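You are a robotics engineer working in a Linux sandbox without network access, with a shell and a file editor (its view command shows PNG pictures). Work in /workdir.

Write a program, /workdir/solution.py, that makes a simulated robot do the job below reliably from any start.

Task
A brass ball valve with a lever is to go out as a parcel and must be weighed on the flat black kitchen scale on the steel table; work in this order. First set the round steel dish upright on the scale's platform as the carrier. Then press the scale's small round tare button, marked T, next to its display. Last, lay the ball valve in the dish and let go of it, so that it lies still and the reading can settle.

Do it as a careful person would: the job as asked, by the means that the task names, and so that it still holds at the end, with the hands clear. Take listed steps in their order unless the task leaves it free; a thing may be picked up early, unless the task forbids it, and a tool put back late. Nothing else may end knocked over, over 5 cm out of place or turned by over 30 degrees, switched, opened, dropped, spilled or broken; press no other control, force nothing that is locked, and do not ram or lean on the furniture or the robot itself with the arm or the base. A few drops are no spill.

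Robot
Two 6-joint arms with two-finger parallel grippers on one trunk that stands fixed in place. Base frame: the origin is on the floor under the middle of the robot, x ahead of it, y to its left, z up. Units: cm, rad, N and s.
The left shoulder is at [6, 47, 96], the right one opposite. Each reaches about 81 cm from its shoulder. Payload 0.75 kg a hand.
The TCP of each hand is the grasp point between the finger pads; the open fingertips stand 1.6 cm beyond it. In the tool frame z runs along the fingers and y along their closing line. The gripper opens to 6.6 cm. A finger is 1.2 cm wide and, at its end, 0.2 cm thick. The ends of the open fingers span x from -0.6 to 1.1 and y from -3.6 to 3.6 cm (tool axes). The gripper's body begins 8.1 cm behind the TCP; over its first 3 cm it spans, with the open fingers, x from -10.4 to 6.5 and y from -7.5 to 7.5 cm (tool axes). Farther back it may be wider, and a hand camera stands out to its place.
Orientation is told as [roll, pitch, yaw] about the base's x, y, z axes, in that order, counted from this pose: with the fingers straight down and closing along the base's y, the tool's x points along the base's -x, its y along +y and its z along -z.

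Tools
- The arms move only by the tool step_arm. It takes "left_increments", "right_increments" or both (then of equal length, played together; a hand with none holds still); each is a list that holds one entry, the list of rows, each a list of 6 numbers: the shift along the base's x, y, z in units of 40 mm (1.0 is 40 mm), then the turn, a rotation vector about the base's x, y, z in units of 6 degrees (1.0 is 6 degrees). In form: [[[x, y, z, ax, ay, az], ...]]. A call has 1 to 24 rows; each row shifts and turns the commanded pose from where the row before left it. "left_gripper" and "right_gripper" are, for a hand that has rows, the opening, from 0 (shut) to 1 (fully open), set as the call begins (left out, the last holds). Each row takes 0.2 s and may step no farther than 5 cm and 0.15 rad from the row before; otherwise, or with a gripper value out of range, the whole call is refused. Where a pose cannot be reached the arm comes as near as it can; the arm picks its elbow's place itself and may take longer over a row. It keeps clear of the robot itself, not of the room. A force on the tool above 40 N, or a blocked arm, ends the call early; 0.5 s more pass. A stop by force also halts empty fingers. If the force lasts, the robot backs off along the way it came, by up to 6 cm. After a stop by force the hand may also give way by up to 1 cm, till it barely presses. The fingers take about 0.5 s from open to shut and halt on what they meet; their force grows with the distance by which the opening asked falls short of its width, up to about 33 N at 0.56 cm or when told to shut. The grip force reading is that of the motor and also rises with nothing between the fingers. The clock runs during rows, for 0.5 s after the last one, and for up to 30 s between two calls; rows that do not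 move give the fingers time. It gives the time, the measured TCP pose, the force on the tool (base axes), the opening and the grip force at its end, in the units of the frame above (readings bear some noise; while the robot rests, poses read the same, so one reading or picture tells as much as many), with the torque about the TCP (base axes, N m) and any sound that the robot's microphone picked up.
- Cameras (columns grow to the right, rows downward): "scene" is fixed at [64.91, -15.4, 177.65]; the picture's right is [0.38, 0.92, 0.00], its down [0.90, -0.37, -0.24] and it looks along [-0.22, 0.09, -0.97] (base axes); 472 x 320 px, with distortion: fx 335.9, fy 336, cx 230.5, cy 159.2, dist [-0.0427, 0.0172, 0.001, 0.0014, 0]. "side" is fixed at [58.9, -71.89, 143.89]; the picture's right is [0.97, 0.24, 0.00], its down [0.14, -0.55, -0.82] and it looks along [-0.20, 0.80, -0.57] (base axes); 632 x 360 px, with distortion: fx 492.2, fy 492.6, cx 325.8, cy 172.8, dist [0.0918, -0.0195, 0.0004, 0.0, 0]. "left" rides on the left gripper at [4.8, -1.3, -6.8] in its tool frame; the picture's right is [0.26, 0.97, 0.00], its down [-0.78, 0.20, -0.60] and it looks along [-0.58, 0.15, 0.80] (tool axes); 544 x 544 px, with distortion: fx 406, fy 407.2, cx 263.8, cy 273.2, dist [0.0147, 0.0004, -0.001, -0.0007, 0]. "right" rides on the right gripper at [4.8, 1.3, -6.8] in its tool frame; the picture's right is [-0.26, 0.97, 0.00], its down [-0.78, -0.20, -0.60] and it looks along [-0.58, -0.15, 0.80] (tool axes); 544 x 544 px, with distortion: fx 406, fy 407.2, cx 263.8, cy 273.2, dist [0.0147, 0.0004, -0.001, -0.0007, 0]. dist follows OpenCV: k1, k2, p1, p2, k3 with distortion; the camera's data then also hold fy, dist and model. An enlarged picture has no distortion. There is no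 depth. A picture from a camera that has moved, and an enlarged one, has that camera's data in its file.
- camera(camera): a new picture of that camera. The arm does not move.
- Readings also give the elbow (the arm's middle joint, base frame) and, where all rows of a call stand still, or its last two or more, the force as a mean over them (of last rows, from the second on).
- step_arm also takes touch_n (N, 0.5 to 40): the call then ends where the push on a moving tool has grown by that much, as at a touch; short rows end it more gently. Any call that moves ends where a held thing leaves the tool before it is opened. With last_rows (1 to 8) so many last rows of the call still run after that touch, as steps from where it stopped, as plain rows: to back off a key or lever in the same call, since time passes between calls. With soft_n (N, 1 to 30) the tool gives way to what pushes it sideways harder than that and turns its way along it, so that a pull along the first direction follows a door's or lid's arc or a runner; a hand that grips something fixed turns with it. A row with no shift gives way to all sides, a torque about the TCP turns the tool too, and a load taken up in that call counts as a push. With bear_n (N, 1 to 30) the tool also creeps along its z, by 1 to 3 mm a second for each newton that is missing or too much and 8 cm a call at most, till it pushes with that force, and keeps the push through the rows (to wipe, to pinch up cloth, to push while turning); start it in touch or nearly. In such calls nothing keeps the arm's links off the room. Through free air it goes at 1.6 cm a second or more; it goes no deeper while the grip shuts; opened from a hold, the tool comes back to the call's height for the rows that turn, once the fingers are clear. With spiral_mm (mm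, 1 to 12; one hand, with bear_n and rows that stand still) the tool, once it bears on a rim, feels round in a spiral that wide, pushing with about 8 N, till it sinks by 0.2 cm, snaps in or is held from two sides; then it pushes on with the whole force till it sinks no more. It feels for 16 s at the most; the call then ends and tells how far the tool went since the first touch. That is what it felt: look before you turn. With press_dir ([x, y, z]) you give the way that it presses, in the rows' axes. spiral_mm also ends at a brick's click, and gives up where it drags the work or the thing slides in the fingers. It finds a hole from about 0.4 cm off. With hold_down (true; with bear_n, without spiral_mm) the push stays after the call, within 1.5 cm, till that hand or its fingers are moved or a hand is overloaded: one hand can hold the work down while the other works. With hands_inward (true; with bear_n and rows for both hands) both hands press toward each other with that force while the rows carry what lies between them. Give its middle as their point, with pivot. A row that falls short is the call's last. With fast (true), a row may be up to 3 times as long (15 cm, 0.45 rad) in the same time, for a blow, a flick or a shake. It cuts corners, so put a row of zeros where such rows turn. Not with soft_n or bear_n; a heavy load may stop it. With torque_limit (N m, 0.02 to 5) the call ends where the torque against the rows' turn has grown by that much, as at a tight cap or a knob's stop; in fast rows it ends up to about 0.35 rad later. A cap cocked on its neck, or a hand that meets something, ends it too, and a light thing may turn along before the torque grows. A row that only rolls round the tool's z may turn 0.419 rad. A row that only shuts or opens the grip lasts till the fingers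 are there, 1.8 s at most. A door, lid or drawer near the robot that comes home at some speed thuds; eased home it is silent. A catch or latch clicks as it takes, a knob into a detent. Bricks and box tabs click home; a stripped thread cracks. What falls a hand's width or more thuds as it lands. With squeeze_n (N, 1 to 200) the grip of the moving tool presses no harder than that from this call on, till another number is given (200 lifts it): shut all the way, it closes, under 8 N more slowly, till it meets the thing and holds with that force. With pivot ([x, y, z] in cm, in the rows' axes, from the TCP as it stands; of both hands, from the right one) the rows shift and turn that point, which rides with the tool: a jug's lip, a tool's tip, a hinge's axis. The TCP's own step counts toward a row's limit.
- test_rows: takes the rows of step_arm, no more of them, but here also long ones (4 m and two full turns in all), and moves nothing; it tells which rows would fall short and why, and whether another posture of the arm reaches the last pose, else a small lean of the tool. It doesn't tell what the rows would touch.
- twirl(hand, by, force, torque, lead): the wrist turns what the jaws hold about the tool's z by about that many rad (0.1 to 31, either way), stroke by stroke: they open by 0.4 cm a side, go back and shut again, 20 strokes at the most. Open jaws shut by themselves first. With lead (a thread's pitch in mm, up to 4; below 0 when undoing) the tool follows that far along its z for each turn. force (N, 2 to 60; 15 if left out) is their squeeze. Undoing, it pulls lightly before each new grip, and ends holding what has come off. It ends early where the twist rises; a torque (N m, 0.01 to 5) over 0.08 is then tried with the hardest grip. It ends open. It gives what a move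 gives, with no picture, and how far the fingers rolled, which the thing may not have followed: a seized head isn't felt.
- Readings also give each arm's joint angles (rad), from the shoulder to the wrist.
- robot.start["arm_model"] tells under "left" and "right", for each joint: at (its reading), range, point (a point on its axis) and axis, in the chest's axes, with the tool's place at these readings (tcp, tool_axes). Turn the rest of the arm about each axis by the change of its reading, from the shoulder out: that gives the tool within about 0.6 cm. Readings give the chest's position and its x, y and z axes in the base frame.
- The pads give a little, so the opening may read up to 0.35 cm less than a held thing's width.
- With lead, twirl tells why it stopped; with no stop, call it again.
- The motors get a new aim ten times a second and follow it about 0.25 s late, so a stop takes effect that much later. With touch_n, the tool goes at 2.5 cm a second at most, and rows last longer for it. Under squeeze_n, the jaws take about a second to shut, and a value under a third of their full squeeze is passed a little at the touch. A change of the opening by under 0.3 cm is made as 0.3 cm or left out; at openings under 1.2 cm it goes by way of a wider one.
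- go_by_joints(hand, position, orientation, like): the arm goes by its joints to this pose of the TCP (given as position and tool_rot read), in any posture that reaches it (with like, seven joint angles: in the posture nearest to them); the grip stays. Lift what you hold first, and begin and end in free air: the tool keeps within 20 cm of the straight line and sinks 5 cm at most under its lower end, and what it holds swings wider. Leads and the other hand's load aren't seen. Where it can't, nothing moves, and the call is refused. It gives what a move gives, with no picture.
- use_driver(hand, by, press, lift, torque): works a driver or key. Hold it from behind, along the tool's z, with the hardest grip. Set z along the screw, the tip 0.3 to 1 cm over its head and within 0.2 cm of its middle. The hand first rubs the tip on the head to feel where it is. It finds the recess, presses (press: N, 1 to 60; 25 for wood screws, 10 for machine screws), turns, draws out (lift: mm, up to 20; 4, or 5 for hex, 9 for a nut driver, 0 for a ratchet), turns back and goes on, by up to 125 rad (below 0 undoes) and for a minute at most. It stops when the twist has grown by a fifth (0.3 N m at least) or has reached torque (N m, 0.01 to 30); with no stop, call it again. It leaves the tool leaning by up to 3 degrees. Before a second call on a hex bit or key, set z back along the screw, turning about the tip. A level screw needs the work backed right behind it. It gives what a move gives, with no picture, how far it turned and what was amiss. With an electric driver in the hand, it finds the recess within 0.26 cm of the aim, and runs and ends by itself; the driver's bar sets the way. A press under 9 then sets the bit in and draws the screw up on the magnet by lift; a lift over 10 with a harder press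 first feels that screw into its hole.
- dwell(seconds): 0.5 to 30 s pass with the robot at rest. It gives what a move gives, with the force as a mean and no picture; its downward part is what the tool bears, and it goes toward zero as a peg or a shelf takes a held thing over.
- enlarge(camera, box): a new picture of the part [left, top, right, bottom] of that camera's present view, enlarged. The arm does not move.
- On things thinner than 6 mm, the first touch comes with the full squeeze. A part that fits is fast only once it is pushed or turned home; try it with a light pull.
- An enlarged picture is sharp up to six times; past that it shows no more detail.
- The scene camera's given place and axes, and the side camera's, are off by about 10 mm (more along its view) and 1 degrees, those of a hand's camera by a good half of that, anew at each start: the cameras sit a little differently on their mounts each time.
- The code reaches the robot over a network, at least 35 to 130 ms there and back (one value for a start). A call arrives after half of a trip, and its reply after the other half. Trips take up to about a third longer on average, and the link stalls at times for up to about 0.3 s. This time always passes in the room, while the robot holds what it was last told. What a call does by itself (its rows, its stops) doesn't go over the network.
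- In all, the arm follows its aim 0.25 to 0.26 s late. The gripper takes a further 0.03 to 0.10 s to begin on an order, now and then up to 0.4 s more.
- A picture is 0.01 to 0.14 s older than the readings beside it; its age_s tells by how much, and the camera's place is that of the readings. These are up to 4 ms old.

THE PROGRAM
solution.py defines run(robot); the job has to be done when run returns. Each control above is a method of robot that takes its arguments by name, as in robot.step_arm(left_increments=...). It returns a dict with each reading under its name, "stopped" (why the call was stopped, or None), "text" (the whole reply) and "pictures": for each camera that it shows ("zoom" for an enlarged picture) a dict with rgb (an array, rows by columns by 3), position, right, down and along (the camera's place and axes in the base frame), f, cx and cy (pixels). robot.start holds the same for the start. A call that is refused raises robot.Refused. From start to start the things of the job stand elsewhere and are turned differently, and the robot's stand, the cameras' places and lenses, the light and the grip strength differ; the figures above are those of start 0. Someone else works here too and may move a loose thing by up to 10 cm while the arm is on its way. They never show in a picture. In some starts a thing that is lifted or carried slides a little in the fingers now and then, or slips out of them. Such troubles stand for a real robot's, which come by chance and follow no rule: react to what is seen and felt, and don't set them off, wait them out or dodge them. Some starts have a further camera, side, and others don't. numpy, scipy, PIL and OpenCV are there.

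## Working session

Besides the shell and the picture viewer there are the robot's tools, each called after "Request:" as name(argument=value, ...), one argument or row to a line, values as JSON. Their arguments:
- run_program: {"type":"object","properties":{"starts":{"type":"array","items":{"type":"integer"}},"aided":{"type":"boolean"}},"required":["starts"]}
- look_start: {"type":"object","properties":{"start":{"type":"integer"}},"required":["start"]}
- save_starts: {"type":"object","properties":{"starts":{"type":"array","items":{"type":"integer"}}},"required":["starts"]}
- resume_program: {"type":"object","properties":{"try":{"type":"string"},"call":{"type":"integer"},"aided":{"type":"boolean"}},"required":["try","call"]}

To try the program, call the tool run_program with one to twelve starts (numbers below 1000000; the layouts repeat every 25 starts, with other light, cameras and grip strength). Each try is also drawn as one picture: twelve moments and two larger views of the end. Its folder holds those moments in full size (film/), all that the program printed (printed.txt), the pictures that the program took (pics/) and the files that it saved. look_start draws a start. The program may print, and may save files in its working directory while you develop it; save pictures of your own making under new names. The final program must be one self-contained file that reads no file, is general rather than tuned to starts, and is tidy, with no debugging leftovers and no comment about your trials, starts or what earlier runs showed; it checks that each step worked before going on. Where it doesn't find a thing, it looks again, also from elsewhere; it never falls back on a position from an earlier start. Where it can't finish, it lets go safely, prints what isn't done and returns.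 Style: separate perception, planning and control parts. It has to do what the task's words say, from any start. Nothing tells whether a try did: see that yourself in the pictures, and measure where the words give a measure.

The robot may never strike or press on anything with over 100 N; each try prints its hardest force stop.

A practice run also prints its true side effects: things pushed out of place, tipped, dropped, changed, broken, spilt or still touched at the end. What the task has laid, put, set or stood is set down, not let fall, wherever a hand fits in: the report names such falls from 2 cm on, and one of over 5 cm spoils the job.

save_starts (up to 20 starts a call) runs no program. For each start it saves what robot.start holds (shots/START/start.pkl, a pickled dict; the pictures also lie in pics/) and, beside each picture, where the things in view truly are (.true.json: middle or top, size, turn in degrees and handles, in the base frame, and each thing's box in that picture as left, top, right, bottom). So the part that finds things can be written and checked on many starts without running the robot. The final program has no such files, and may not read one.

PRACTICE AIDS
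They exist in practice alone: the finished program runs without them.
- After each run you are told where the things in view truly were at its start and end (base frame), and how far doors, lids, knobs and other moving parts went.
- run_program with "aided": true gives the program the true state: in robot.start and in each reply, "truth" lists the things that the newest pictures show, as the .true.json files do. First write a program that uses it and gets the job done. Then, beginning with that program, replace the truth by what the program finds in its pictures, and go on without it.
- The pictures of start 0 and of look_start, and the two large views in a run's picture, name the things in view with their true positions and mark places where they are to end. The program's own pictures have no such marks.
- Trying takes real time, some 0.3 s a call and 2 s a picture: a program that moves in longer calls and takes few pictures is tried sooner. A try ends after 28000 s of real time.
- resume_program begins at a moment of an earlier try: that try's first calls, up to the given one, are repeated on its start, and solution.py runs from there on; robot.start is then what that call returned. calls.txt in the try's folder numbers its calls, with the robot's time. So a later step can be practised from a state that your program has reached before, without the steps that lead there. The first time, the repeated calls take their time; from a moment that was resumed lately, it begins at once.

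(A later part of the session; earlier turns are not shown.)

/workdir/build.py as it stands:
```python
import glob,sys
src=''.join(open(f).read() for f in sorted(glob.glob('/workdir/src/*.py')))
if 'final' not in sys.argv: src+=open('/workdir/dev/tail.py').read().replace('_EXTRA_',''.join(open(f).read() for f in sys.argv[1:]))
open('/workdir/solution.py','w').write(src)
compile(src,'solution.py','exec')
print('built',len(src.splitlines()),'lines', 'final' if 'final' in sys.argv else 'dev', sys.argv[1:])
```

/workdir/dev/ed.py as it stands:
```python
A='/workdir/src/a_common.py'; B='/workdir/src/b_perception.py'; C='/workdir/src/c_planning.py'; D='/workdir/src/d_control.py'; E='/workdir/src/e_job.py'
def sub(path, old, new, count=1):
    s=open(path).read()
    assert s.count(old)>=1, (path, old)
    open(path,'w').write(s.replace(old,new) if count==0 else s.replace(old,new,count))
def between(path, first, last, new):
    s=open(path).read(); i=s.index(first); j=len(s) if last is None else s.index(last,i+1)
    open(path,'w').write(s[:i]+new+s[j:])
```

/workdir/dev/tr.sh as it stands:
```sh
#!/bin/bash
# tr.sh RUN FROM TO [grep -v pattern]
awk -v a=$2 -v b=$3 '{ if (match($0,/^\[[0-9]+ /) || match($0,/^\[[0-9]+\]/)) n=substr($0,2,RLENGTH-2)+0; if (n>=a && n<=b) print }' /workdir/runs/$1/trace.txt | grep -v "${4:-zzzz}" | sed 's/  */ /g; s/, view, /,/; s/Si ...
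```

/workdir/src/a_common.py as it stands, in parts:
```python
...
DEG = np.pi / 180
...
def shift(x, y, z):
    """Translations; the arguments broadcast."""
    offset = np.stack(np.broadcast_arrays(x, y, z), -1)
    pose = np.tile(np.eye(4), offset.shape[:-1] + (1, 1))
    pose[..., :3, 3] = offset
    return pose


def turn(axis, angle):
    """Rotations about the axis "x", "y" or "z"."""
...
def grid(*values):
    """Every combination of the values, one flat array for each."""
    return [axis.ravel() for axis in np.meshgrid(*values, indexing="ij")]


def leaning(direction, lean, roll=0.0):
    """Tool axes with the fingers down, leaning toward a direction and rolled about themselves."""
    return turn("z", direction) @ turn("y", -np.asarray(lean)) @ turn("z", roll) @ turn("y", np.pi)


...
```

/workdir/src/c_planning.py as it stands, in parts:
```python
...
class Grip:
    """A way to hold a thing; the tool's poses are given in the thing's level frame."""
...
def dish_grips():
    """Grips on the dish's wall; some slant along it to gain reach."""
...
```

```bash
cd /workdir; for r in 011_start11 011_start8 011_start9 011_start2; do echo "== $r"; W=400 dev/tr.sh $r 0 999 | grep -E "> take|true.*(move|opening)|(move|opening).*true|feel_down|stopped|follow\(scale|RAISED" | sed -E 's/move\(.*\) -> None/move/; s/F \[[^]]*\]//; s/feel_down\(\[[^]]* ([0-9.]+) ?\][^)]*\)/feel \1/; s/yaw -?[0-9]+ tilt [0-9]+ +w/w/; s/> take\((left|right), Grip/TAKE \1 /' | cut -c1-130; done
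```

```text
== 011_start11
[18] TAKE right (dish at [ 2.15 -6.67 3.35] lean 15 askew -0 open 4.2))
[23] follow(dish, right) RAISED | true [41.8, -20.8, 87.1] yaw -162.0
[28] TAKE right (dish at [ 3.8 -5.89 3.35] lean 15 askew 0 open 4.2))
[35] opening right 0.0 w 0.40 | true [41.9, -20.9, 87.1] yaw -162.0
[36] move right err [-0.21 0.03 -0.03]  w 0.36| true [41.8, -20.8, 89.5] yaw -163.0
[37] move right err [-0.02 -0.08 0. ]  w 0.36| true [41.6, -8.8, 89.8] yaw -164.0
[46] feel 86.93 -> True [ 45.6 -14.47 88.17] w 0.36
[48] opening right 4.2 w 4.16 | true [41.7, -8.7, 87.1] yaw -164.0
[54] TAKE left (dish at [-0.31 6.96 3.19] lean 31 askew -0 open 4.2))
[62] opening left 0.0 w 0.36 | true [42.2, -8.7, 87.3] yaw -159.0 tilt 2
[63] move left err [-0.03 -0.02 -0.29]  w 0.40| true [42.0, -8.7, 88.9] yaw -161.0 tilt 3
[64] move left err [-0.01 0.03 0.19]  w 0.40| true [65.2, 7.9, 90.9] yaw -141.0 tilt 1
[65] follow(scale, left) -> [0. 0. 0.] yaw 0 [62.76 7.39 86.86] yaw -1| true [63.0, 8.0, 85.9] yaw -90.0
[73] feel 88.56 -> True [62.09 13.79 90.43] w 0.36
[75] opening left 4.2 w 4.16 | true [65.7, 7.9, 88.9] yaw -138.0
[85] follow(scale, left) -> [0.06 0.07 0. ] yaw 0 [62.89 7.49 87.06] yaw -1| true [63.0, 8.0, 85.9] yaw -90.0
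[88] feel 87.77 -> True [53.83 2.49 89.14] w 0.00
[95] TAKE right (valve at [-3.15 0.07 0.61] lean 42 askew -20 open 6.6))
[101] opening right 0.0 w 2.56 | true [61.6, -15.2, 87.2] yaw 79.0
[102] move right err [-0.04 -0.11 0.16]  w 2.56| true [61.5, -15.6, 89.6] yaw 79.0 tilt 1
[104] move right err [ 0.01 -0.1 0.13]  w 2.56| true [44.2, -7.1, 90.1] yaw -17.0 tilt 2
[113] feel 85.94 -> True [40.77 -5.58 87.24] w 2.56
[115] opening right 6.6 w 6.56 | true [44.4, -6.8, 87.2] yaw -15.0
[120] TAKE left (valve at [-0.29 0. 0.58] lean 49 askew 0 open 5.0))
[127] opening left 0.0 w 3.28 | true [44.4, -6.9, 87.2] yaw -15.0
[128] move left err [ 0.05 0.17 -0. ]  w 3.28| true [44.3, -6.6, 89.5] yaw -15.0 tilt 1
[129] move left err [-0.11 -0.06 0.13]  w 3.28| true [66.0, 7.5, 94.8] yaw -31.0 tilt 2
[143] feel 89.01 -> True [65.32 7.79 90.96] w 3.28
[145] opening left 5.0 w 5.00 | true [66.0, 7.9, 90.4] yaw -31.0
== 011_start8
[18] TAKE right (dish at [ 5.87 -3.75 3.19] lean 31 askew -0 open 4.2))
[26] opening right 0.0 w 0.43 | true [37.9, -25.2, 87.4] yaw 91.0 tilt 4
[27] move right err [-0.04 -0.03 -0.13]  w 0.46| true [37.8, -25.5, 89.0] yaw 95.0 tilt 5
[30] move right err [ 0.07 -0.1 0. ]  w 0.30| true [50.3, 8.1, 90.3] yaw 29.0 tilt 2
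[31] follow(scale, right) -> [0. 0. 0.] yaw 0 [47.91 7.78 86.71] yaw 0| true [48.3, 8.0, 85.9] yaw -90.0
[37] feel 88.41 -> True [49.62 0.85 90.79] w 0.26
[39] opening right 4.2 w 4.19 | true [50.4, 8.2, 88.9] yaw 28.0
[49] follow(scale, left) -> [-0.04 0.18 0. ] yaw 0 [47.93 8.15 86.77] yaw 1| true [48.3, 8.0, 85.9] yaw -90.0
[54] feel 87.71 -> True [39.52 2.41 88.68] w 0.00
[61] TAKE right (valve at [-3.17 0. 0.61] lean 42 askew 0 open 5.0))
[68] opening right 0.0 w 2.57 | true [65.8, -12.1, 87.2] yaw 27.0
[69] move right err [-0.02 -0.17 -0.11]  w 2.57| true [65.6, -12.3, 89.5] yaw 27.0
[70] move right err [ 0.05 -0.06 0.13]  w 2.57| true [50.4, 9.0, 95.2] yaw 51.0
[85] feel 88.89 -> True [49.22 6.23 90.4 ] w 2.57
[87] opening right 5.0 w 4.98 | true [50.9, 9.1, 90.4] yaw 51.0
== 011_start9
[18] TAKE right (dish at [-6.67 2.15 3.35] lean 15 askew -0 open 4.2))
[25] opening right 0.0 w 0.30 | true [49.0, -17.0, 87.1] yaw -133.0
[26] move right err [-0.07 -0.14 -0.33]  w 0.27| true [48.9, -16.8, 89.3] yaw -131.0 tilt 1
[27] move right err [-0.07 0. 0.34]  w 0.24| true [47.1, -7.6, 89.3] yaw -117.0 tilt 2
[35] feel 86.71 -> True [40.01 -7.84 88.73] w 0.24
[37] opening right 4.2 w 4.24 | true [47.3, -7.6, 87.1] yaw -116.0
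[43] TAKE left (dish at [-5.87 3.75 3.19] lean 31 askew -0 open 4.2))
[47] follow(dish, left) RAISED | true [42.9, -10.5, 87.1] yaw -116.0
[52] TAKE left (dish at [-5.87 3.75 3.19] lean 31 askew -0 open 4.2))
[60] opening left 0.0 w 0.43 | true [42.8, -11.0, 87.1] yaw -120.0
[61] move left err [-0.11 0.19 -0.49]  w 0.43| true [42.5, -10.6, 89.1] yaw -119.0 tilt 1
[62] move left err [-0.2 -0.05 0.04]  w 0.43| true [53.4, 8.0, 90.6] yaw -124.0 tilt 1
[63] follow(scale, left) -> [ 0.16 -0.49 0. ] yaw 0 [52.19 8.05 87.15] yaw -1| true [52.0, 8.0, 85.9] yaw -90.0
[69] feel 88.32 -> True [47.6 10.65 90.6 ] w 0.43
[71] opening left 4.2 w 4.24 | true [53.8, 7.5, 88.9] yaw -124.0
[80] follow(scale, left) -> [0.14 0.12 0. ] yaw 0 [52.27 8.65 86.82] yaw -0| true [52.0, 8.0, 85.9] yaw -90.0
[84] feel 87.79 -> True [43.73 3.2 88.8 ] w 0.00
[93] TAKE right (valve at [ 3.24 -0. 0.58] lean 49 askew 0 open 6.6))
[99] opening right 0.0 w 2.57 | true [71.3, -18.6, 87.2] yaw -134.0
[100] move right err [-0.13 0.09 -0.05]  w 2.57| true [71.0, -18.5, 89.7] yaw -134.0 tilt 1
[102] move right err [ 0.2 -0.08 0.27]  w 2.57| true [39.2, -6.2, 89.3] yaw -58.0 tilt 5
[109] feel 85.69 -> True [40.94 -8.94 87.82] w 2.57
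[111] opening right 6.6 w 6.56 | true [38.9, -6.1, 87.2] yaw -58.0
[117] TAKE left (valve at [-0.06 0. 0.65] lean 28 askew 0 open 6.6))
[123] opening left 0.0 w 3.27 | true [38.9, -6.2, 87.2] yaw -58.0
[124] move left err [-0.13 0.09 -0.3 ]  w 3.27| true [38.7, -5.9, 89.5] yaw -59.0 tilt 1
[125] move left err [-0.03 -0.08 0.35]  w 3.27| true [53.7, 7.3, 95.3] yaw -50.0 tilt 1
[140] feel 88.88 -> True [54.04 7.94 90.49] w 3.27
[142] opening left 6.6 w 6.56 | true [53.9, 7.3, 90.4] yaw -50.0
== 011_start2
[18] TAKE left (dish at [-3.2 6.24 3.35] lean 15 askew 0 open 4.2))
[25] opening left 0.0 w 0.28 | true [38.5, -8.3, 87.1] yaw -121.0
[26] move left err [ 0. -0.03 0.33]  w 0.24| true [38.1, -8.6, 89.1] yaw -123.0 tilt 1
[ !! stopped at call 27 stopped in row 9 (left hand): the held thing left the tool; the commanded pose is now the stretch ['52.3',
[27] move(2..[50.49 29.38 92.54] yaw -150 tilt 19, 1.60, 0.70) RAISED 
Setback: the left arm was held up: stopped in row 9 (left hand): the held thing left the tool; the commanded pose is now the measu
[29] opening left 4.2 w 4.19 | true [39.4, -4.1, 87.1] yaw -128.0
[35] TAKE left (dish at [-1.47 6.85 3.35] lean 15 askew 0 open 4.2))
[42] opening left 0.0 w 0.36 | true [38.8, -4.2, 87.1] yaw -134.0
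[43] move left err [-0.14 0.09 -0.25]  w 0.32| true [38.5, -4.2, 89.3] yaw -135.0 tilt 1
[45] move left err [-0.02 -0.16 0.27]  w 0.32| true [53.2, 22.9, 91.4] yaw -135.0 tilt 1
[46] follow(scale, left) -> [0. 0. 0.] yaw 0 [51.89 23.16 86.69] yaw -1| true [52.0, 23.4, 85.9] yaw -90.0
[54] feel 88.54 -> True [52.37 30.02 90.28] w 0.32
[56] opening left 4.2 w 4.21 | true [53.3, 23.0, 88.9] yaw -135.0
[65] follow(scale, left) -> [ 0.01 -0.06 0. ] yaw 0 [51.97 23.35 86.68] yaw -1| true [52.0, 23.4, 85.9] yaw -90.0
[69] feel 87.58 -> True [43.55 17.59 88.62] w 0.00
[77] TAKE left (valve at [-0.21 -0.04 0.61] lean 42 askew 10 open 6.6))
[83] opening left 0.0 w 3.42 | true [61.7, 7.4, 87.2] yaw -43.0
[84] move left err [-0.11 -0.06 0.05]  w 3.42| true [61.5, 7.3, 89.7] yaw -43.0
[85] move left err [0.07 0.03 0.29]  w 3.42| true [53.2, 22.8, 95.1] yaw -72.0
[100] feel 88.82 -> True [53.29 22.88 90.58] w 3.40
[102] opening left 6.6 w 6.60 | true [53.3, 22.7, 90.4] yaw -71.0
```

```bash
cd /workdir && python - <<'EOF'
exec(open('/workdir/dev/ed.py').read())
between(C,'def dish_grips','def valve_grips','''def dish_grips():
    """Grips on the dish's wall; some slant along it to gain reach, and let it hang lower."""
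    grips = []
    for angle, roll, slant in zip(*grid(np.arange(0, 360, 15), (-90, 90), (0, -28, 28))):
        slanted = slant != 0
        take, hold = (turn("z", angle * DEG) @ shift(-7.0, 0, height)
                      @ leaning(0, lean * DEG, roll * DEG) @ turn("y", slant * DEG) @ shift(-0.35, 0, 0)
                      for height, lean in ((3.35, 15), (3.35 + 0.5 * slanted, 19)))
        grips.append(Grip("dish", take, hold, hold, 4.2, (0.08, 0.9), 3.0 * slanted))
    return grips


''')
EOF
python build.py
cat > dev/sum.sh <<'E'
#!/bin/bash
for r in "$@"; do echo "== $r"; W=400 /workdir/dev/tr.sh $r ${A:-0} ${B:-999} | grep -E "> take|> spin|> search|(move|opening).*true|feel_down|stopped|RAISED|None \| true|Setback" | sed -E 's/move\(.*\) -> None/move/; s/F \[[^]]*\]//; s/feel_down\(\[[^]]* ([0-9.]+) ?\][^)]*\)/feel \1/; s/yaw -?[0-9]+ tilt [0-9]+ +w/w/; s/> take\((left|right), Grip/TAKE \1 /' | cut -c1-130; done
E
chmod +x dev/sum.sh
```

```text
built 1733 lines dev []
```

Request:
run_program(
  starts=[103,104,105,106,110,112,114,115,116,117,118,119],
  aided=true,
)

```text
start 103: the program ran to its end; ended at 192 s after 108 calls; force stops 0; side effects: none; picture: runs/012_start103/film.png
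truly, at the start (base frame, cm): steel parts dish middle [41.3, -21.8, 87.1], turned -22.0 degrees; kitchen scale pan top [58.8, 8.0, 86.8], turned -90.0 degrees; kitchen scale tare button middle [48.4, 2.5, 86.9], slid to -0.0 (shut 0.0, open 0.2); ball valve middle [75.0, -17.4, 87.2], turned 46.0 degrees; kitchen scale middle [57.0, 8.0, 85.9], turned -90.0 degrees; stirring rod middle [50.0, -46.5, 85.3], turned 4.0 degrees; safety goggles middle [44.0, -58.0, 88.7], turned -70.0 degrees
truly, at the end (base frame, cm): steel parts dish middle [58.5, 7.3, 88.9], turned -30.0 degrees; kitchen scale pan top [58.8, 8.0, 86.8], turned -90.0 degrees; kitchen scale tare button middle [48.4, 2.5, 86.9], slid to -0.0 (shut 0.0, open 0.2); ball valve middle [58.2, 6.4, 90.4], turned 33.0 degrees; stirring rod middle [50.0, -46.5, 85.3], turned 4.0 degrees; safety goggles middle [44.0, -58.0, 88.7], turned -70.0 degrees; ball valve lever middle [59.4, 7.2, 93.0], turned to 0.0 degrees (shut 90.0, open 0.0); kitchen scale middle [57.0, 8.0, 85.9], turned -90.0 degrees
truly, parts that move: kitchen scale tare button slides from 0 (shut) to 2 (open) mm: -0 at the start, -0 to 2 on the way, -0 at the end; ball valve lever turns from 90 (shut) to 0 (open) degrees: 0 at the start, 0 to 0 on the way, 0 at the end
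   !! heard 72 click
Done: the valve lies in the dish on the tared scale.
calls 108 clock 192.0 stops 0

start 104: the program ran to its end; ended at 239 s after 136 calls; force stops 0; side effects: none; picture: runs/012_start104/film.png
truly, at the start (base frame, cm): steel parts dish middle [41.6, -22.7, 87.1], turned -38.0 degrees; kitchen scale pan top [53.8, 11.2, 86.8], turned -90.0 degrees; kitchen scale tare button middle [43.4, 5.7, 86.9], slid to -0.0 (shut 0.0, open 0.2); ball valve middle [58.4, -30.0, 87.2], turned -1.0 degrees; stirring rod middle [50.0, -36.5, 85.3], turned 4.0 degrees; kitchen scale middle [52.0, 11.2, 85.9], turned -90.0 degrees; safety goggles middle [44.0, -48.0, 88.7], turned -70.0 degrees; ball valve lever middle [59.9, -30.0, 89.8], turned to 0.0 degrees (shut 90.0, open 0.0); lab beaker middle [59.8, -50.0, 89.7], turned 0.0 degrees; washing-up liquid middle [72.0, -32.8, 96.2], turned -90.0 degrees
truly, at the end (base frame, cm): steel parts dish middle [54.3, 11.2, 88.9], turned -40.0 degrees; kitchen scale pan top [53.8, 11.2, 86.8], turned -90.0 degrees; kitchen scale tare button middle [43.4, 5.7, 86.9], slid to -0.0 (shut 0.0, open 0.2); ball valve middle [54.4, 11.2, 90.4], turned -20.0 degrees; safety goggles middle [44.0, -48.0, 88.7], turned -70.0 degrees; stirring rod middle [50.0, -36.5, 85.3], turned 4.0 degrees; ball valve lever middle [55.8, 10.7, 93.0], turned to 0.0 degrees (shut 90.0, open 0.0); kitchen scale middle [52.0, 11.2, 85.9], turned -90.0 degrees; lab beaker middle [59.8, -50.0, 89.7], turned 0.0 degrees
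truly, parts that move: kitchen scale tare button slides from 0 (shut) to 2 (open) mm: -0 at the start, -0 to 1.5 on the way, -0 at the end; ball valve lever turns from 90 (shut) to 0 (open) degrees: 0 at the start, 0 to 0 on the way, 0 at the end
   !! heard 73 click
Done: the valve lies in the dish on the tared scale.
calls 136 clock 239.2 stops 0

start 105: the program ran to its end; ended at 253 s after 138 calls; force stops 0; side effects: none; picture: runs/012_start105/film.png
truly, at the start (base frame, cm): steel parts dish middle [38.1, -20.4, 87.1], turned 18.0 degrees; kitchen scale pan top [49.8, 13.0, 86.8], turned -90.0 degrees; kitchen scale tare button middle [39.4, 7.5, 86.9], slid to -0.0 (shut 0.0, open 0.2); ball valve middle [61.4, -9.7, 87.2], turned -156.0 degrees; kitchen scale middle [48.0, 13.0, 85.9], turned -90.0 degrees; ball valve lever middle [60.0, -10.3, 89.8], turned to 0.0 degrees (shut 90.0, open 0.0); stirring rod middle [50.0, -41.5, 85.3], turned 4.0 degrees; safety goggles middle [44.0, -53.0, 88.7], turned -70.0 degrees; washing-up liquid middle [68.0, -31.0, 96.2], turned -90.0 degrees
truly, at the end (base frame, cm): steel parts dish middle [50.2, 13.3, 88.9], turned 21.0 degrees; kitchen scale pan top [49.8, 13.0, 86.8], turned -90.0 degrees; kitchen scale tare button middle [39.4, 7.5, 86.9], slid to -0.0 (shut 0.0, open 0.2); ball valve middle [50.4, 13.3, 90.4], turned -80.0 degrees; safety goggles middle [44.0, -53.0, 88.7], turned -70.0 degrees; stirring rod middle [50.0, -41.5, 85.3], turned 4.0 degrees; ball valve lever middle [50.7, 11.8, 93.0], turned to 0.0 degrees (shut 90.0, open 0.0); kitchen scale middle [48.0, 13.0, 85.9], turned -90.0 degrees; washing-up liquid middle [68.0, -31.0, 96.2], turned -90.0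 degrees; lab beaker middle [59.8, -55.0, 89.7], turned 0.0 degrees
truly, parts that move: kitchen scale tare button slides from 0 (shut) to 2 (open) mm: -0 at the start, -0 to 2 on the way, -0 at the end; ball valve lever turns from 90 (shut) to 0 (open) degrees: 0 at the start, 0 to 0 on the way, 0 at the end
Setback: the dish has been moved
   !! heard 82 click
Done: the valve lies in the dish on the tared scale.
calls 138 clock 252.8 stops 0

start 106: the program ran to its end; ended at 268 s after 151 calls; force stops 0; side effects: none; picture: runs/012_start106/film.png
truly, at the start (base frame, cm): steel parts dish middle [48.3, -4.9, 87.1], turned 131.0 degrees; kitchen scale pan top [53.8, 15.6, 86.8], turned -90.0 degrees; kitchen scale tare button middle [43.4, 10.1, 86.9], slid to -0.0 (shut 0.0, open 0.2); ball valve middle [66.3, -13.3, 87.2], turned -120.0 degrees; kitchen scale middle [52.0, 15.6, 85.9], turned -90.0 degrees; ball valve lever middle [65.6, -14.6, 89.8], turned to 0.0 degrees (shut 90.0, open 0.0); stirring rod middle [50.0, -46.5, 85.3], turned 4.0 degrees; washing-up liquid middle [72.0, -28.4, 96.2], turned -90.0 degrees
truly, at the end (base frame, cm): steel parts dish middle [53.8, 15.0, 88.9], turned 118.0 degrees; kitchen scale pan top [53.8, 15.6, 86.8], turned -90.0 degrees; kitchen scale tare button middle [43.4, 10.1, 86.9], slid to -0.0 (shut 0.0, open 0.2); ball valve middle [53.8, 14.9, 90.4], turned -82.0 degrees; stirring rod middle [50.0, -46.5, 85.3], turned 4.0 degrees; safety goggles middle [44.0, -58.0, 88.7], turned -70.0 degrees; ball valve lever middle [54.0, 13.5, 93.0], turned to 0.0 degrees (shut 90.0, open 0.0); kitchen scale middle [52.0, 15.6, 85.9], turned -90.0 degrees
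truly, parts that move: kitchen scale tare button slides from 0 (shut) to 2 (open) mm: -0 at the start, -0 to 0.9 on the way, -0 at the end; ball valve lever turns from 90 (shut) to 0 (open) degrees: 0 at the start, 0 to 0 on the way, 0 at the end
Setback: the dish has been moved
   !! heard 88 click
Done: the valve lies in the dish on the tared scale.
calls 151 clock 267.9 stops 0

start 110: the program ran to its end; ended at 193 s after 115 calls; force stops 0; side effects: none; picture: runs/012_start110/film.png
truly, at the start (base frame, cm): steel parts dish middle [44.1, 0.9, 87.1], turned -97.0 degrees; kitchen scale pan top [58.8, 21.7, 86.8], turned -90.0 degrees; kitchen scale tare button middle [48.4, 16.2, 86.9], slid to -0.0 (shut 0.0, open 0.2); ball valve middle [53.2, -12.4, 87.2], turned 29.0 degrees; ball valve lever middle [54.5, -11.7, 89.8], turned to 0.0 degrees (shut 90.0, open 0.0); kitchen scale middle [57.0, 21.7, 85.9], turned -90.0 degrees; stirring rod middle [55.0, -41.5, 85.3], turned 4.0 degrees
truly, at the end (base frame, cm): steel parts dish middle [58.2, 21.5, 88.9], turned -100.0 degrees; kitchen scale pan top [58.8, 21.7, 86.8], turned -90.0 degrees; kitchen scale tare button middle [48.4, 16.2, 86.9], slid to -0.0 (shut 0.0, open 0.2); ball valve middle [58.4, 21.4, 90.4], turned -3.0 degrees; safety goggles middle [49.0, -53.0, 88.7], turned -70.0 degrees; ball valve lever middle [59.9, 21.4, 93.0], turned to 0.0 degrees (shut 90.0, open 0.0); stirring rod middle [55.0, -41.5, 85.3], turned 4.0 degrees; kitchen scale middle [57.0, 21.7, 85.9], turned -90.0 degrees
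truly, parts that move: kitchen scale tare button slides from 0 (shut) to 2 (open) mm: -0 at the start, -0 to 2 on the way, -0 at the end; ball valve lever turns from 90 (shut) to 0 (open) degrees: 0 at the start, 0 to 0 on the way, 0 at the end
   !! heard 52 click
Done: the valve lies in the dish on the tared scale.
calls 115 clock 193.2 stops 0

start 112: the program ran to its end; ended at 253 s after 140 calls; force stops 0; side effects: none; picture: runs/012_start112/film.png
truly, at the start (base frame, cm): steel parts dish middle [45.8, -11.5, 87.1], turned 88.0 degrees; kitchen scale pan top [53.8, 11.8, 86.8], turned -90.0 degrees; kitchen scale tare button middle [43.4, 6.3, 86.9], slid to -0.0 (shut 0.0, open 0.2); ball valve middle [66.5, -14.1, 87.2], turned 12.0 degrees; kitchen scale middle [52.0, 11.8, 85.9], turned -90.0 degrees; ball valve lever middle [68.0, -13.8, 89.8], turned to 0.0 degrees (shut 90.0, open 0.0); stirring rod middle [50.0, -46.5, 85.3], turned 4.0 degrees
truly, at the end (base frame, cm): steel parts dish middle [54.2, 11.1, 88.9], turned 88.0 degrees; kitchen scale pan top [53.8, 11.8, 86.8], turned -90.0 degrees; kitchen scale tare button middle [43.4, 6.3, 86.9], slid to -0.0 (shut 0.0, open 0.2); ball valve middle [54.4, 10.7, 90.4], turned -27.0 degrees; stirring rod middle [50.0, -46.5, 85.3], turned 4.0 degrees; safety goggles middle [44.0, -58.0, 88.7], turned -70.0 degrees; ball valve lever middle [55.7, 10.0, 93.0], turned to 0.0 degrees (shut 90.0, open 0.0); kitchen scale middle [52.0, 11.8, 85.9], turned -90.0 degrees
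truly, parts that move: kitchen scale tare button slides from 0 (shut) to 2 (open) mm: -0 at the start, -0 to 2 on the way, -0 at the end; ball valve lever turns from 90 (shut) to 0 (open) degrees: 0 at the start, 0 to 0 on the way, 0 at the end
Setback: the dish has been moved
   !! heard 61 click
Setback: the right arm was held up: stopped in row 6 (right hand): the held thing left the tool; the commanded pose is now the measured one
Done: the valve lies in the dish on the tared scale.
calls 140 clock 253.2 stops 1

start 114: the program ran to its end; ended at 193 s after 113 calls; force stops 0; side effects: none; picture: runs/012_start114/film.png
truly, at the start (base frame, cm): steel parts dish middle [40.3, 1.0, 87.1], turned 172.0 degrees; kitchen scale pan top [53.8, 19.0, 86.8], turned -90.0 degrees; kitchen scale tare button middle [43.4, 13.5, 86.9], slid to -0.0 (shut 0.0, open 0.2); ball valve middle [55.5, -11.1, 87.2], turned -33.0 degrees; ball valve lever middle [56.8, -11.9, 89.8], turned to 0.0 degrees (shut 90.0, open 0.0); kitchen scale middle [52.0, 19.0, 85.9], turned -90.0 degrees; stirring rod middle [50.0, -31.5, 85.3], turned 4.0 degrees; safety goggles middle [44.0, -43.0, 88.7], turned -70.0 degrees; washing-up liquid middle [72.0, -25.0, 96.2], turned -90.0 degrees
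truly, at the end (base frame, cm): steel parts dish middle [53.7, 18.8, 88.9], turned 169.0 degrees; kitchen scale pan top [53.8, 19.0, 86.8], turned -90.0 degrees; kitchen scale tare button middle [43.4, 13.5, 86.9], slid to -0.0 (shut 0.0, open 0.2); ball valve middle [53.8, 18.7, 90.4], turned 1.0 degrees; safety goggles middle [44.0, -43.0, 88.7], turned -70.0 degrees; stirring rod middle [50.0, -31.5, 85.3], turned 4.0 degrees; ball valve lever middle [55.3, 18.8, 93.0], turned to 0.0 degrees (shut 90.0, open 0.0); kitchen scale middle [52.0, 19.0, 85.9], turned -90.0 degrees; lab beaker middle [59.8, -45.0, 89.7], turned 0.0 degrees
truly, parts that move: kitchen scale tare button slides from 0 (shut) to 2 (open) mm: -0 at the start, -0 to 2 on the way, -0 at the end; ball valve lever turns from 90 (shut) to 0 (open) degrees: 0 at the start, 0 to 0 on the way, 0 at the end
   !! heard 52 click
Done: the valve lies in the dish on the tared scale.
calls 113 clock 193.2 stops 0

start 115: the program ran to its end; ended at 243 s after 138 calls; force stops 0; side effects: none; picture: runs/012_start115/film.png
truly, at the start (base frame, cm): steel parts dish middle [40.9, -13.1, 87.1], turned -108.0 degrees; kitchen scale pan top [53.8, 16.0, 86.8], turned -90.0 degrees; kitchen scale tare button middle [43.4, 10.5, 86.9], slid to -0.0 (shut 0.0, open 0.2); ball valve middle [74.1, -15.7, 87.2], turned 42.0 degrees; kitchen scale middle [52.0, 16.0, 85.9], turned -90.0 degrees
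truly, at the end (base frame, cm): steel parts dish middle [53.6, 15.6, 88.9], turned -113.0 degrees; kitchen scale pan top [53.8, 16.0, 86.8], turned -90.0 degrees; kitchen scale tare button middle [43.4, 10.5, 86.9], slid to -0.0 (shut 0.0, open 0.2); ball valve middle [53.6, 15.6, 90.4], turned 1.0 degrees; safety goggles middle [44.0, -53.0, 88.7], turned -70.0 degrees; stirring rod middle [50.0, -41.5, 85.3], turned 4.0 degrees; ball valve lever middle [55.1, 15.6, 93.0], turned to 0.0 degrees (shut 90.0, open 0.0); kitchen scale middle [52.0, 16.0, 85.9], turned -90.0 degrees; lab beaker middle [59.8, -55.0, 89.7], turned 0.0 degrees
truly, parts that move: kitchen scale tare button slides from 0 (shut) to 2 (open) mm: -0 at the start, -0 to 2 on the way, -0 at the end; ball valve lever turns from 90 (shut) to 0 (open) degrees: 0 at the start, 0 to 0 on the way, 0 at the end
   !! heard 57 click
Done: the valve lies in the dish on the tared scale.
calls 138 clock 242.7 stops 0

start 116: the program ran to its end; ended at 197 s after 113 calls; force stops 0; side effects: none; picture: runs/012_start116/film.png
truly, at the start (base frame, cm): steel parts dish middle [45.3, -5.5, 87.1], turned -121.0 degrees; kitchen scale pan top [50.5, 18.0, 86.8], turned -90.0 degrees; kitchen scale tare button middle [40.1, 12.5, 86.9], slid to -0.0 (shut 0.0, open 0.2); ball valve middle [65.1, -7.5, 87.2], turned 53.0 degrees; kitchen scale middle [48.7, 18.0, 85.9], turned -90.0 degrees; stirring rod middle [50.0, -36.5, 85.3], turned 4.0 degrees; ball valve lever middle [66.0, -6.3, 89.8], turned to 0.0 degrees (shut 90.0, open 0.0); safety goggles middle [44.0, -48.0, 88.7], turned -70.0 degrees
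truly, at the end (base frame, cm): steel parts dish middle [50.1, 17.7, 88.9], turned -125.0 degrees; kitchen scale pan top [50.5, 18.0, 86.8], turned -90.0 degrees; kitchen scale tare button middle [40.1, 12.5, 86.9], slid to -0.0 (shut 0.0, open 0.2); ball valve middle [50.0, 17.5, 90.4], turned 110.0 degrees; safety goggles middle [44.0, -48.0, 88.7], turned -70.0 degrees; ball valve lever middle [49.5, 18.9, 93.0], turned to 0.0 degrees (shut 90.0, open 0.0); stirring rod middle [50.0, -36.5, 85.3], turned 4.0 degrees; kitchen scale middle [48.7, 18.0, 85.9], turned -90.0 degrees; lab beaker middle [59.8, -50.0, 89.7], turned 0.0 degrees; washing-up liquid middle [68.7, -26.0, 96.2], turned -90.0 degrees
truly, parts that move: kitchen scale tare button slides from 0 (shut) to 2 (open) mm: -0 at the start, -0 to 2 on the way, -0 at the end; ball valve lever turns from 90 (shut) to 0 (open) degrees: 0 at the start, 0 to 0 on the way, 0 at the end
   !! heard 50 click
Done: the valve lies in the dish on the tared scale.
calls 113 clock 197.0 stops 0

start 117: the program ran to its end; ended at 194 s after 116 calls; force stops 0; side effects: none; picture: runs/012_start117/film.png
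truly, at the start (base frame, cm): steel parts dish middle [37.7, -5.6, 87.1], turned 12.0 degrees; kitchen scale pan top [53.8, 21.8, 86.8], turned -90.0 degrees; kitchen scale tare button middle [43.4, 16.3, 86.9], slid to -0.0 (shut 0.0, open 0.2); ball valve middle [56.1, -13.2, 87.2], turned -88.0 degrees; ball valve lever middle [56.2, -14.7, 89.8], turned to 0.0 degrees (shut 90.0, open 0.0); kitchen scale middle [52.0, 21.8, 85.9], turned -90.0 degrees; stirring rod middle [50.0, -36.5, 85.3], turned 4.0 degrees; safety goggles middle [44.0, -48.0, 88.7], turned -70.0 degrees; washing-up liquid middle [72.0, -22.2, 96.2], turned -90.0 degrees
truly, at the end (base frame, cm): steel parts dish middle [55.0, 22.3, 88.9], turned 16.0 degrees; kitchen scale pan top [53.8, 21.8, 86.8], turned -90.0 degrees; kitchen scale tare button middle [43.4, 16.3, 86.9], slid to -0.0 (shut 0.0, open 0.2); ball valve middle [55.1, 22.2, 90.4], turned -50.0 degrees; safety goggles middle [44.0, -48.0, 88.7], turned -70.0 degrees; stirring rod middle [50.0, -36.5, 85.3], turned 4.0 degrees; ball valve lever middle [56.1, 21.1, 93.0], turned to 0.0 degrees (shut 90.0, open 0.0); kitchen scale middle [52.0, 21.8, 85.9], turned -90.0 degrees; lab beaker middle [59.8, -50.0, 89.7], turned 0.0 degrees
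truly, parts that move: kitchen scale tare button slides from 0 (shut) to 2 (open) mm: -0 at the start, -0 to 1.9 on the way, -0 at the end; ball valve lever turns from 90 (shut) to 0 (open) degrees: 0 at the start, 0 to 0 on the way, 0 at the end
   !! heard 53 click
Done: the valve lies in the dish on the tared scale.
calls 116 clock 193.6 stops 0

start 118: the program ran to its end; ended at 227 s after 130 calls; force stops 0; side effects: none; picture: runs/012_start118/film.png
truly, at the start (base frame, cm): steel parts dish middle [39.8, -4.8, 87.1], turned 93.0 degrees; kitchen scale pan top [53.8, 28.6, 86.8], turned -90.0 degrees; kitchen scale tare button middle [43.4, 23.1, 86.9], slid to -0.0 (shut 0.0, open 0.2); ball valve middle [62.6, -5.3, 87.2], turned 162.0 degrees; ball valve lever middle [61.2, -4.8, 89.8], turned to 0.0 degrees (shut 90.0, open 0.0); stirring rod middle [50.0, -31.5, 85.3], turned 4.0 degrees; kitchen scale middle [52.0, 28.6, 85.9], turned -90.0 degrees; safety goggles middle [44.0, -43.0, 88.7], turned -70.0 degrees; washing-up liquid middle [72.0, -15.4, 96.2], turned -90.0 degrees
truly, at the end (base frame, cm): steel parts dish middle [53.7, 28.1, 88.9], turned 84.0 degrees; kitchen scale pan top [53.8, 28.6, 86.8], turned -90.0 degrees; kitchen scale tare button middle [43.4, 23.1, 86.9], slid to -0.0 (shut 0.0, open 0.2); ball valve middle [53.7, 28.0, 90.4], turned -169.0 degrees; safety goggles middle [44.0, -43.0, 88.7], turned -70.0 degrees; ball valve lever middle [52.3, 27.7, 93.0], turned to 0.0 degrees (shut 90.0, open 0.0); stirring rod middle [50.0, -31.5, 85.3], turned 4.0 degrees; kitchen scale middle [52.0, 28.6, 85.9], turned -90.0 degrees; lab beaker middle [59.8, -45.0, 89.7], turned 0.0 degrees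; copper elbow middle [46.0, -65.0, 86.2], turned -160.0 degrees
truly, parts that move: kitchen scale tare button slides from 0 (shut) to 2 (open) mm: -0 at the start, -0 to 2 on the way, -0 at the end; ball valve lever turns from 90 (shut) to 0 (open) degrees: 0 at the start, 0 to 0 on the way, 0 at the end
   !! heard 53 click
Done: the valve lies in the dish on the tared scale.
calls 130 clock 227.0 stops 0

start 119: the program ran to its end; ended at 302 s after 168 calls; force stops 0; side effects: none; picture: runs/012_start119/film.png
truly, at the start (base frame, cm): steel parts dish middle [40.7, -5.3, 87.1], turned -149.0 degrees; kitchen scale pan top [53.8, 23.8, 86.8], turned -90.0 degrees; kitchen scale tare button middle [43.4, 18.3, 86.9], slid to -0.0 (shut 0.0, open 0.2); ball valve middle [62.3, -4.4, 87.2], turned 37.0 degrees; kitchen scale middle [52.0, 23.8, 85.9], turned -90.0 degrees; ball valve lever middle [63.5, -3.5, 89.8], turned to 0.0 degrees (shut 90.0, open 0.0); stirring rod middle [50.0, -36.5, 85.3], turned 4.0 degrees; washing-up liquid middle [72.0, -20.2, 96.2], turned -90.0 degrees; safety goggles middle [44.0, -48.0, 88.7], turned -70.0 degrees
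truly, at the end (base frame, cm): steel parts dish middle [54.4, 23.9, 88.9], turned -150.0 degrees; kitchen scale pan top [53.8, 23.9, 86.8], turned -91.0 degrees; kitchen scale tare button middle [43.3, 18.5, 86.9], slid to -0.0 (shut 0.0, open 0.2); ball valve middle [54.4, 25.1, 89.8], turned 12.0 degrees; safety goggles middle [44.0, -48.0, 88.7], turned -70.0 degrees; stirring rod middle [50.0, -36.5, 85.3], turned 4.0 degrees; ball valve lever middle [55.4, 27.8, 89.1], turned to 0.0 degrees (shut 90.0, open 0.0); kitchen scale middle [52.0, 23.9, 85.9], turned -91.0 degrees; lab beaker middle [59.8, -50.0, 89.7], turned 0.0 degrees
truly, parts that move: kitchen scale tare button slides from 0 (shut) to 2 (open) mm: -0 at the start, -0 to 1.5 on the way, -0 at the end; ball valve lever turns from 90 (shut) to 0 (open) degrees: 0 at the start, 0 to 0 on the way, 0 at the end
   !! heard 52 click
Setback: the left arm was held up: stopped in row 8 (left hand): the held thing left the tool; the commanded pose is now the measured one
Setback: the left arm was held up: stopped in row 6 (left hand): the held thing left the tool; the commanded pose is now the measured one
Setback: the left arm was held up: stopped in row 6 (left hand): the held thing left the tool; the commanded pose is now the measured one
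Setback: the left arm was held up: stopped in row 1 (left hand): the held thing left the tool; the commanded pose is now the measured one
Done: the valve lies in the dish on the tared scale.
calls 168 clock 302.2 stops 4
```

```bash
cd /workdir && ls && ls runs 2>/dev/null | tail -20; wc -l src/*.py; cat dev/sum.sh; cat dev/tr.sh
```

```text
build.py
dev
mont.py
pics
runs
shots
solution.py
src
src_run009
start0
tab.py
truth.py
v
009_start7
010_start13
010_start23
010_start7
011_start11
011_start2
011_start8
011_start9
012_start103
012_start104
012_start105
012_start106
012_start110
012_start112
012_start114
012_start115
012_start116
012_start117
012_start118
012_start119
  141 src/a_common.py
  566 src/b_perception.py
  489 src/c_planning.py
  161 src/d_control.py
  290 src/e_job.py
 1647 total
#!/bin/bash
for r in "$@"; do echo "== $r"; W=400 /workdir/dev/tr.sh $r ${A:-0} ${B:-999} | grep -E "> take|> spin|> search|(move|opening).*true|feel_down|stopped|RAISED|None \| true|Setback" | sed -E 's/move\(.*\) -> None/move/; s/F \[[^]]*\]//; s/feel_down\(\[[^]]* ([0-9.]+) ?\][^)]*\)/feel \1/; s/yaw -?[0-9]+ tilt [0-9]+ +w/w/; s/> take\((left|right), Grip/TAKE \1 /' | cut -c1-130; done
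#!/bin/bash
# tr.sh RUN FROM TO [grep -v pattern]
awk -v a=$2 -v b=$3 '{ if (match($0,/^\[[0-9]+ /) || match($0,/^\[[0-9]+\]/)) n=substr($0,2,RLENGTH-2)+0; if (n>=a && n<=b) print }' /workdir/runs/$1/trace.txt | grep -v "${4:-zzzz}" | sed 's/  */ /g; s/, view, /,/; s/Sighting//; s/cam \[0. 0. 0.\] //; s/ tilt 0//g; s/ [0-9]*s\]/]/; s/([0-9.]*s) //' | cut -c1-${W:-210}
```

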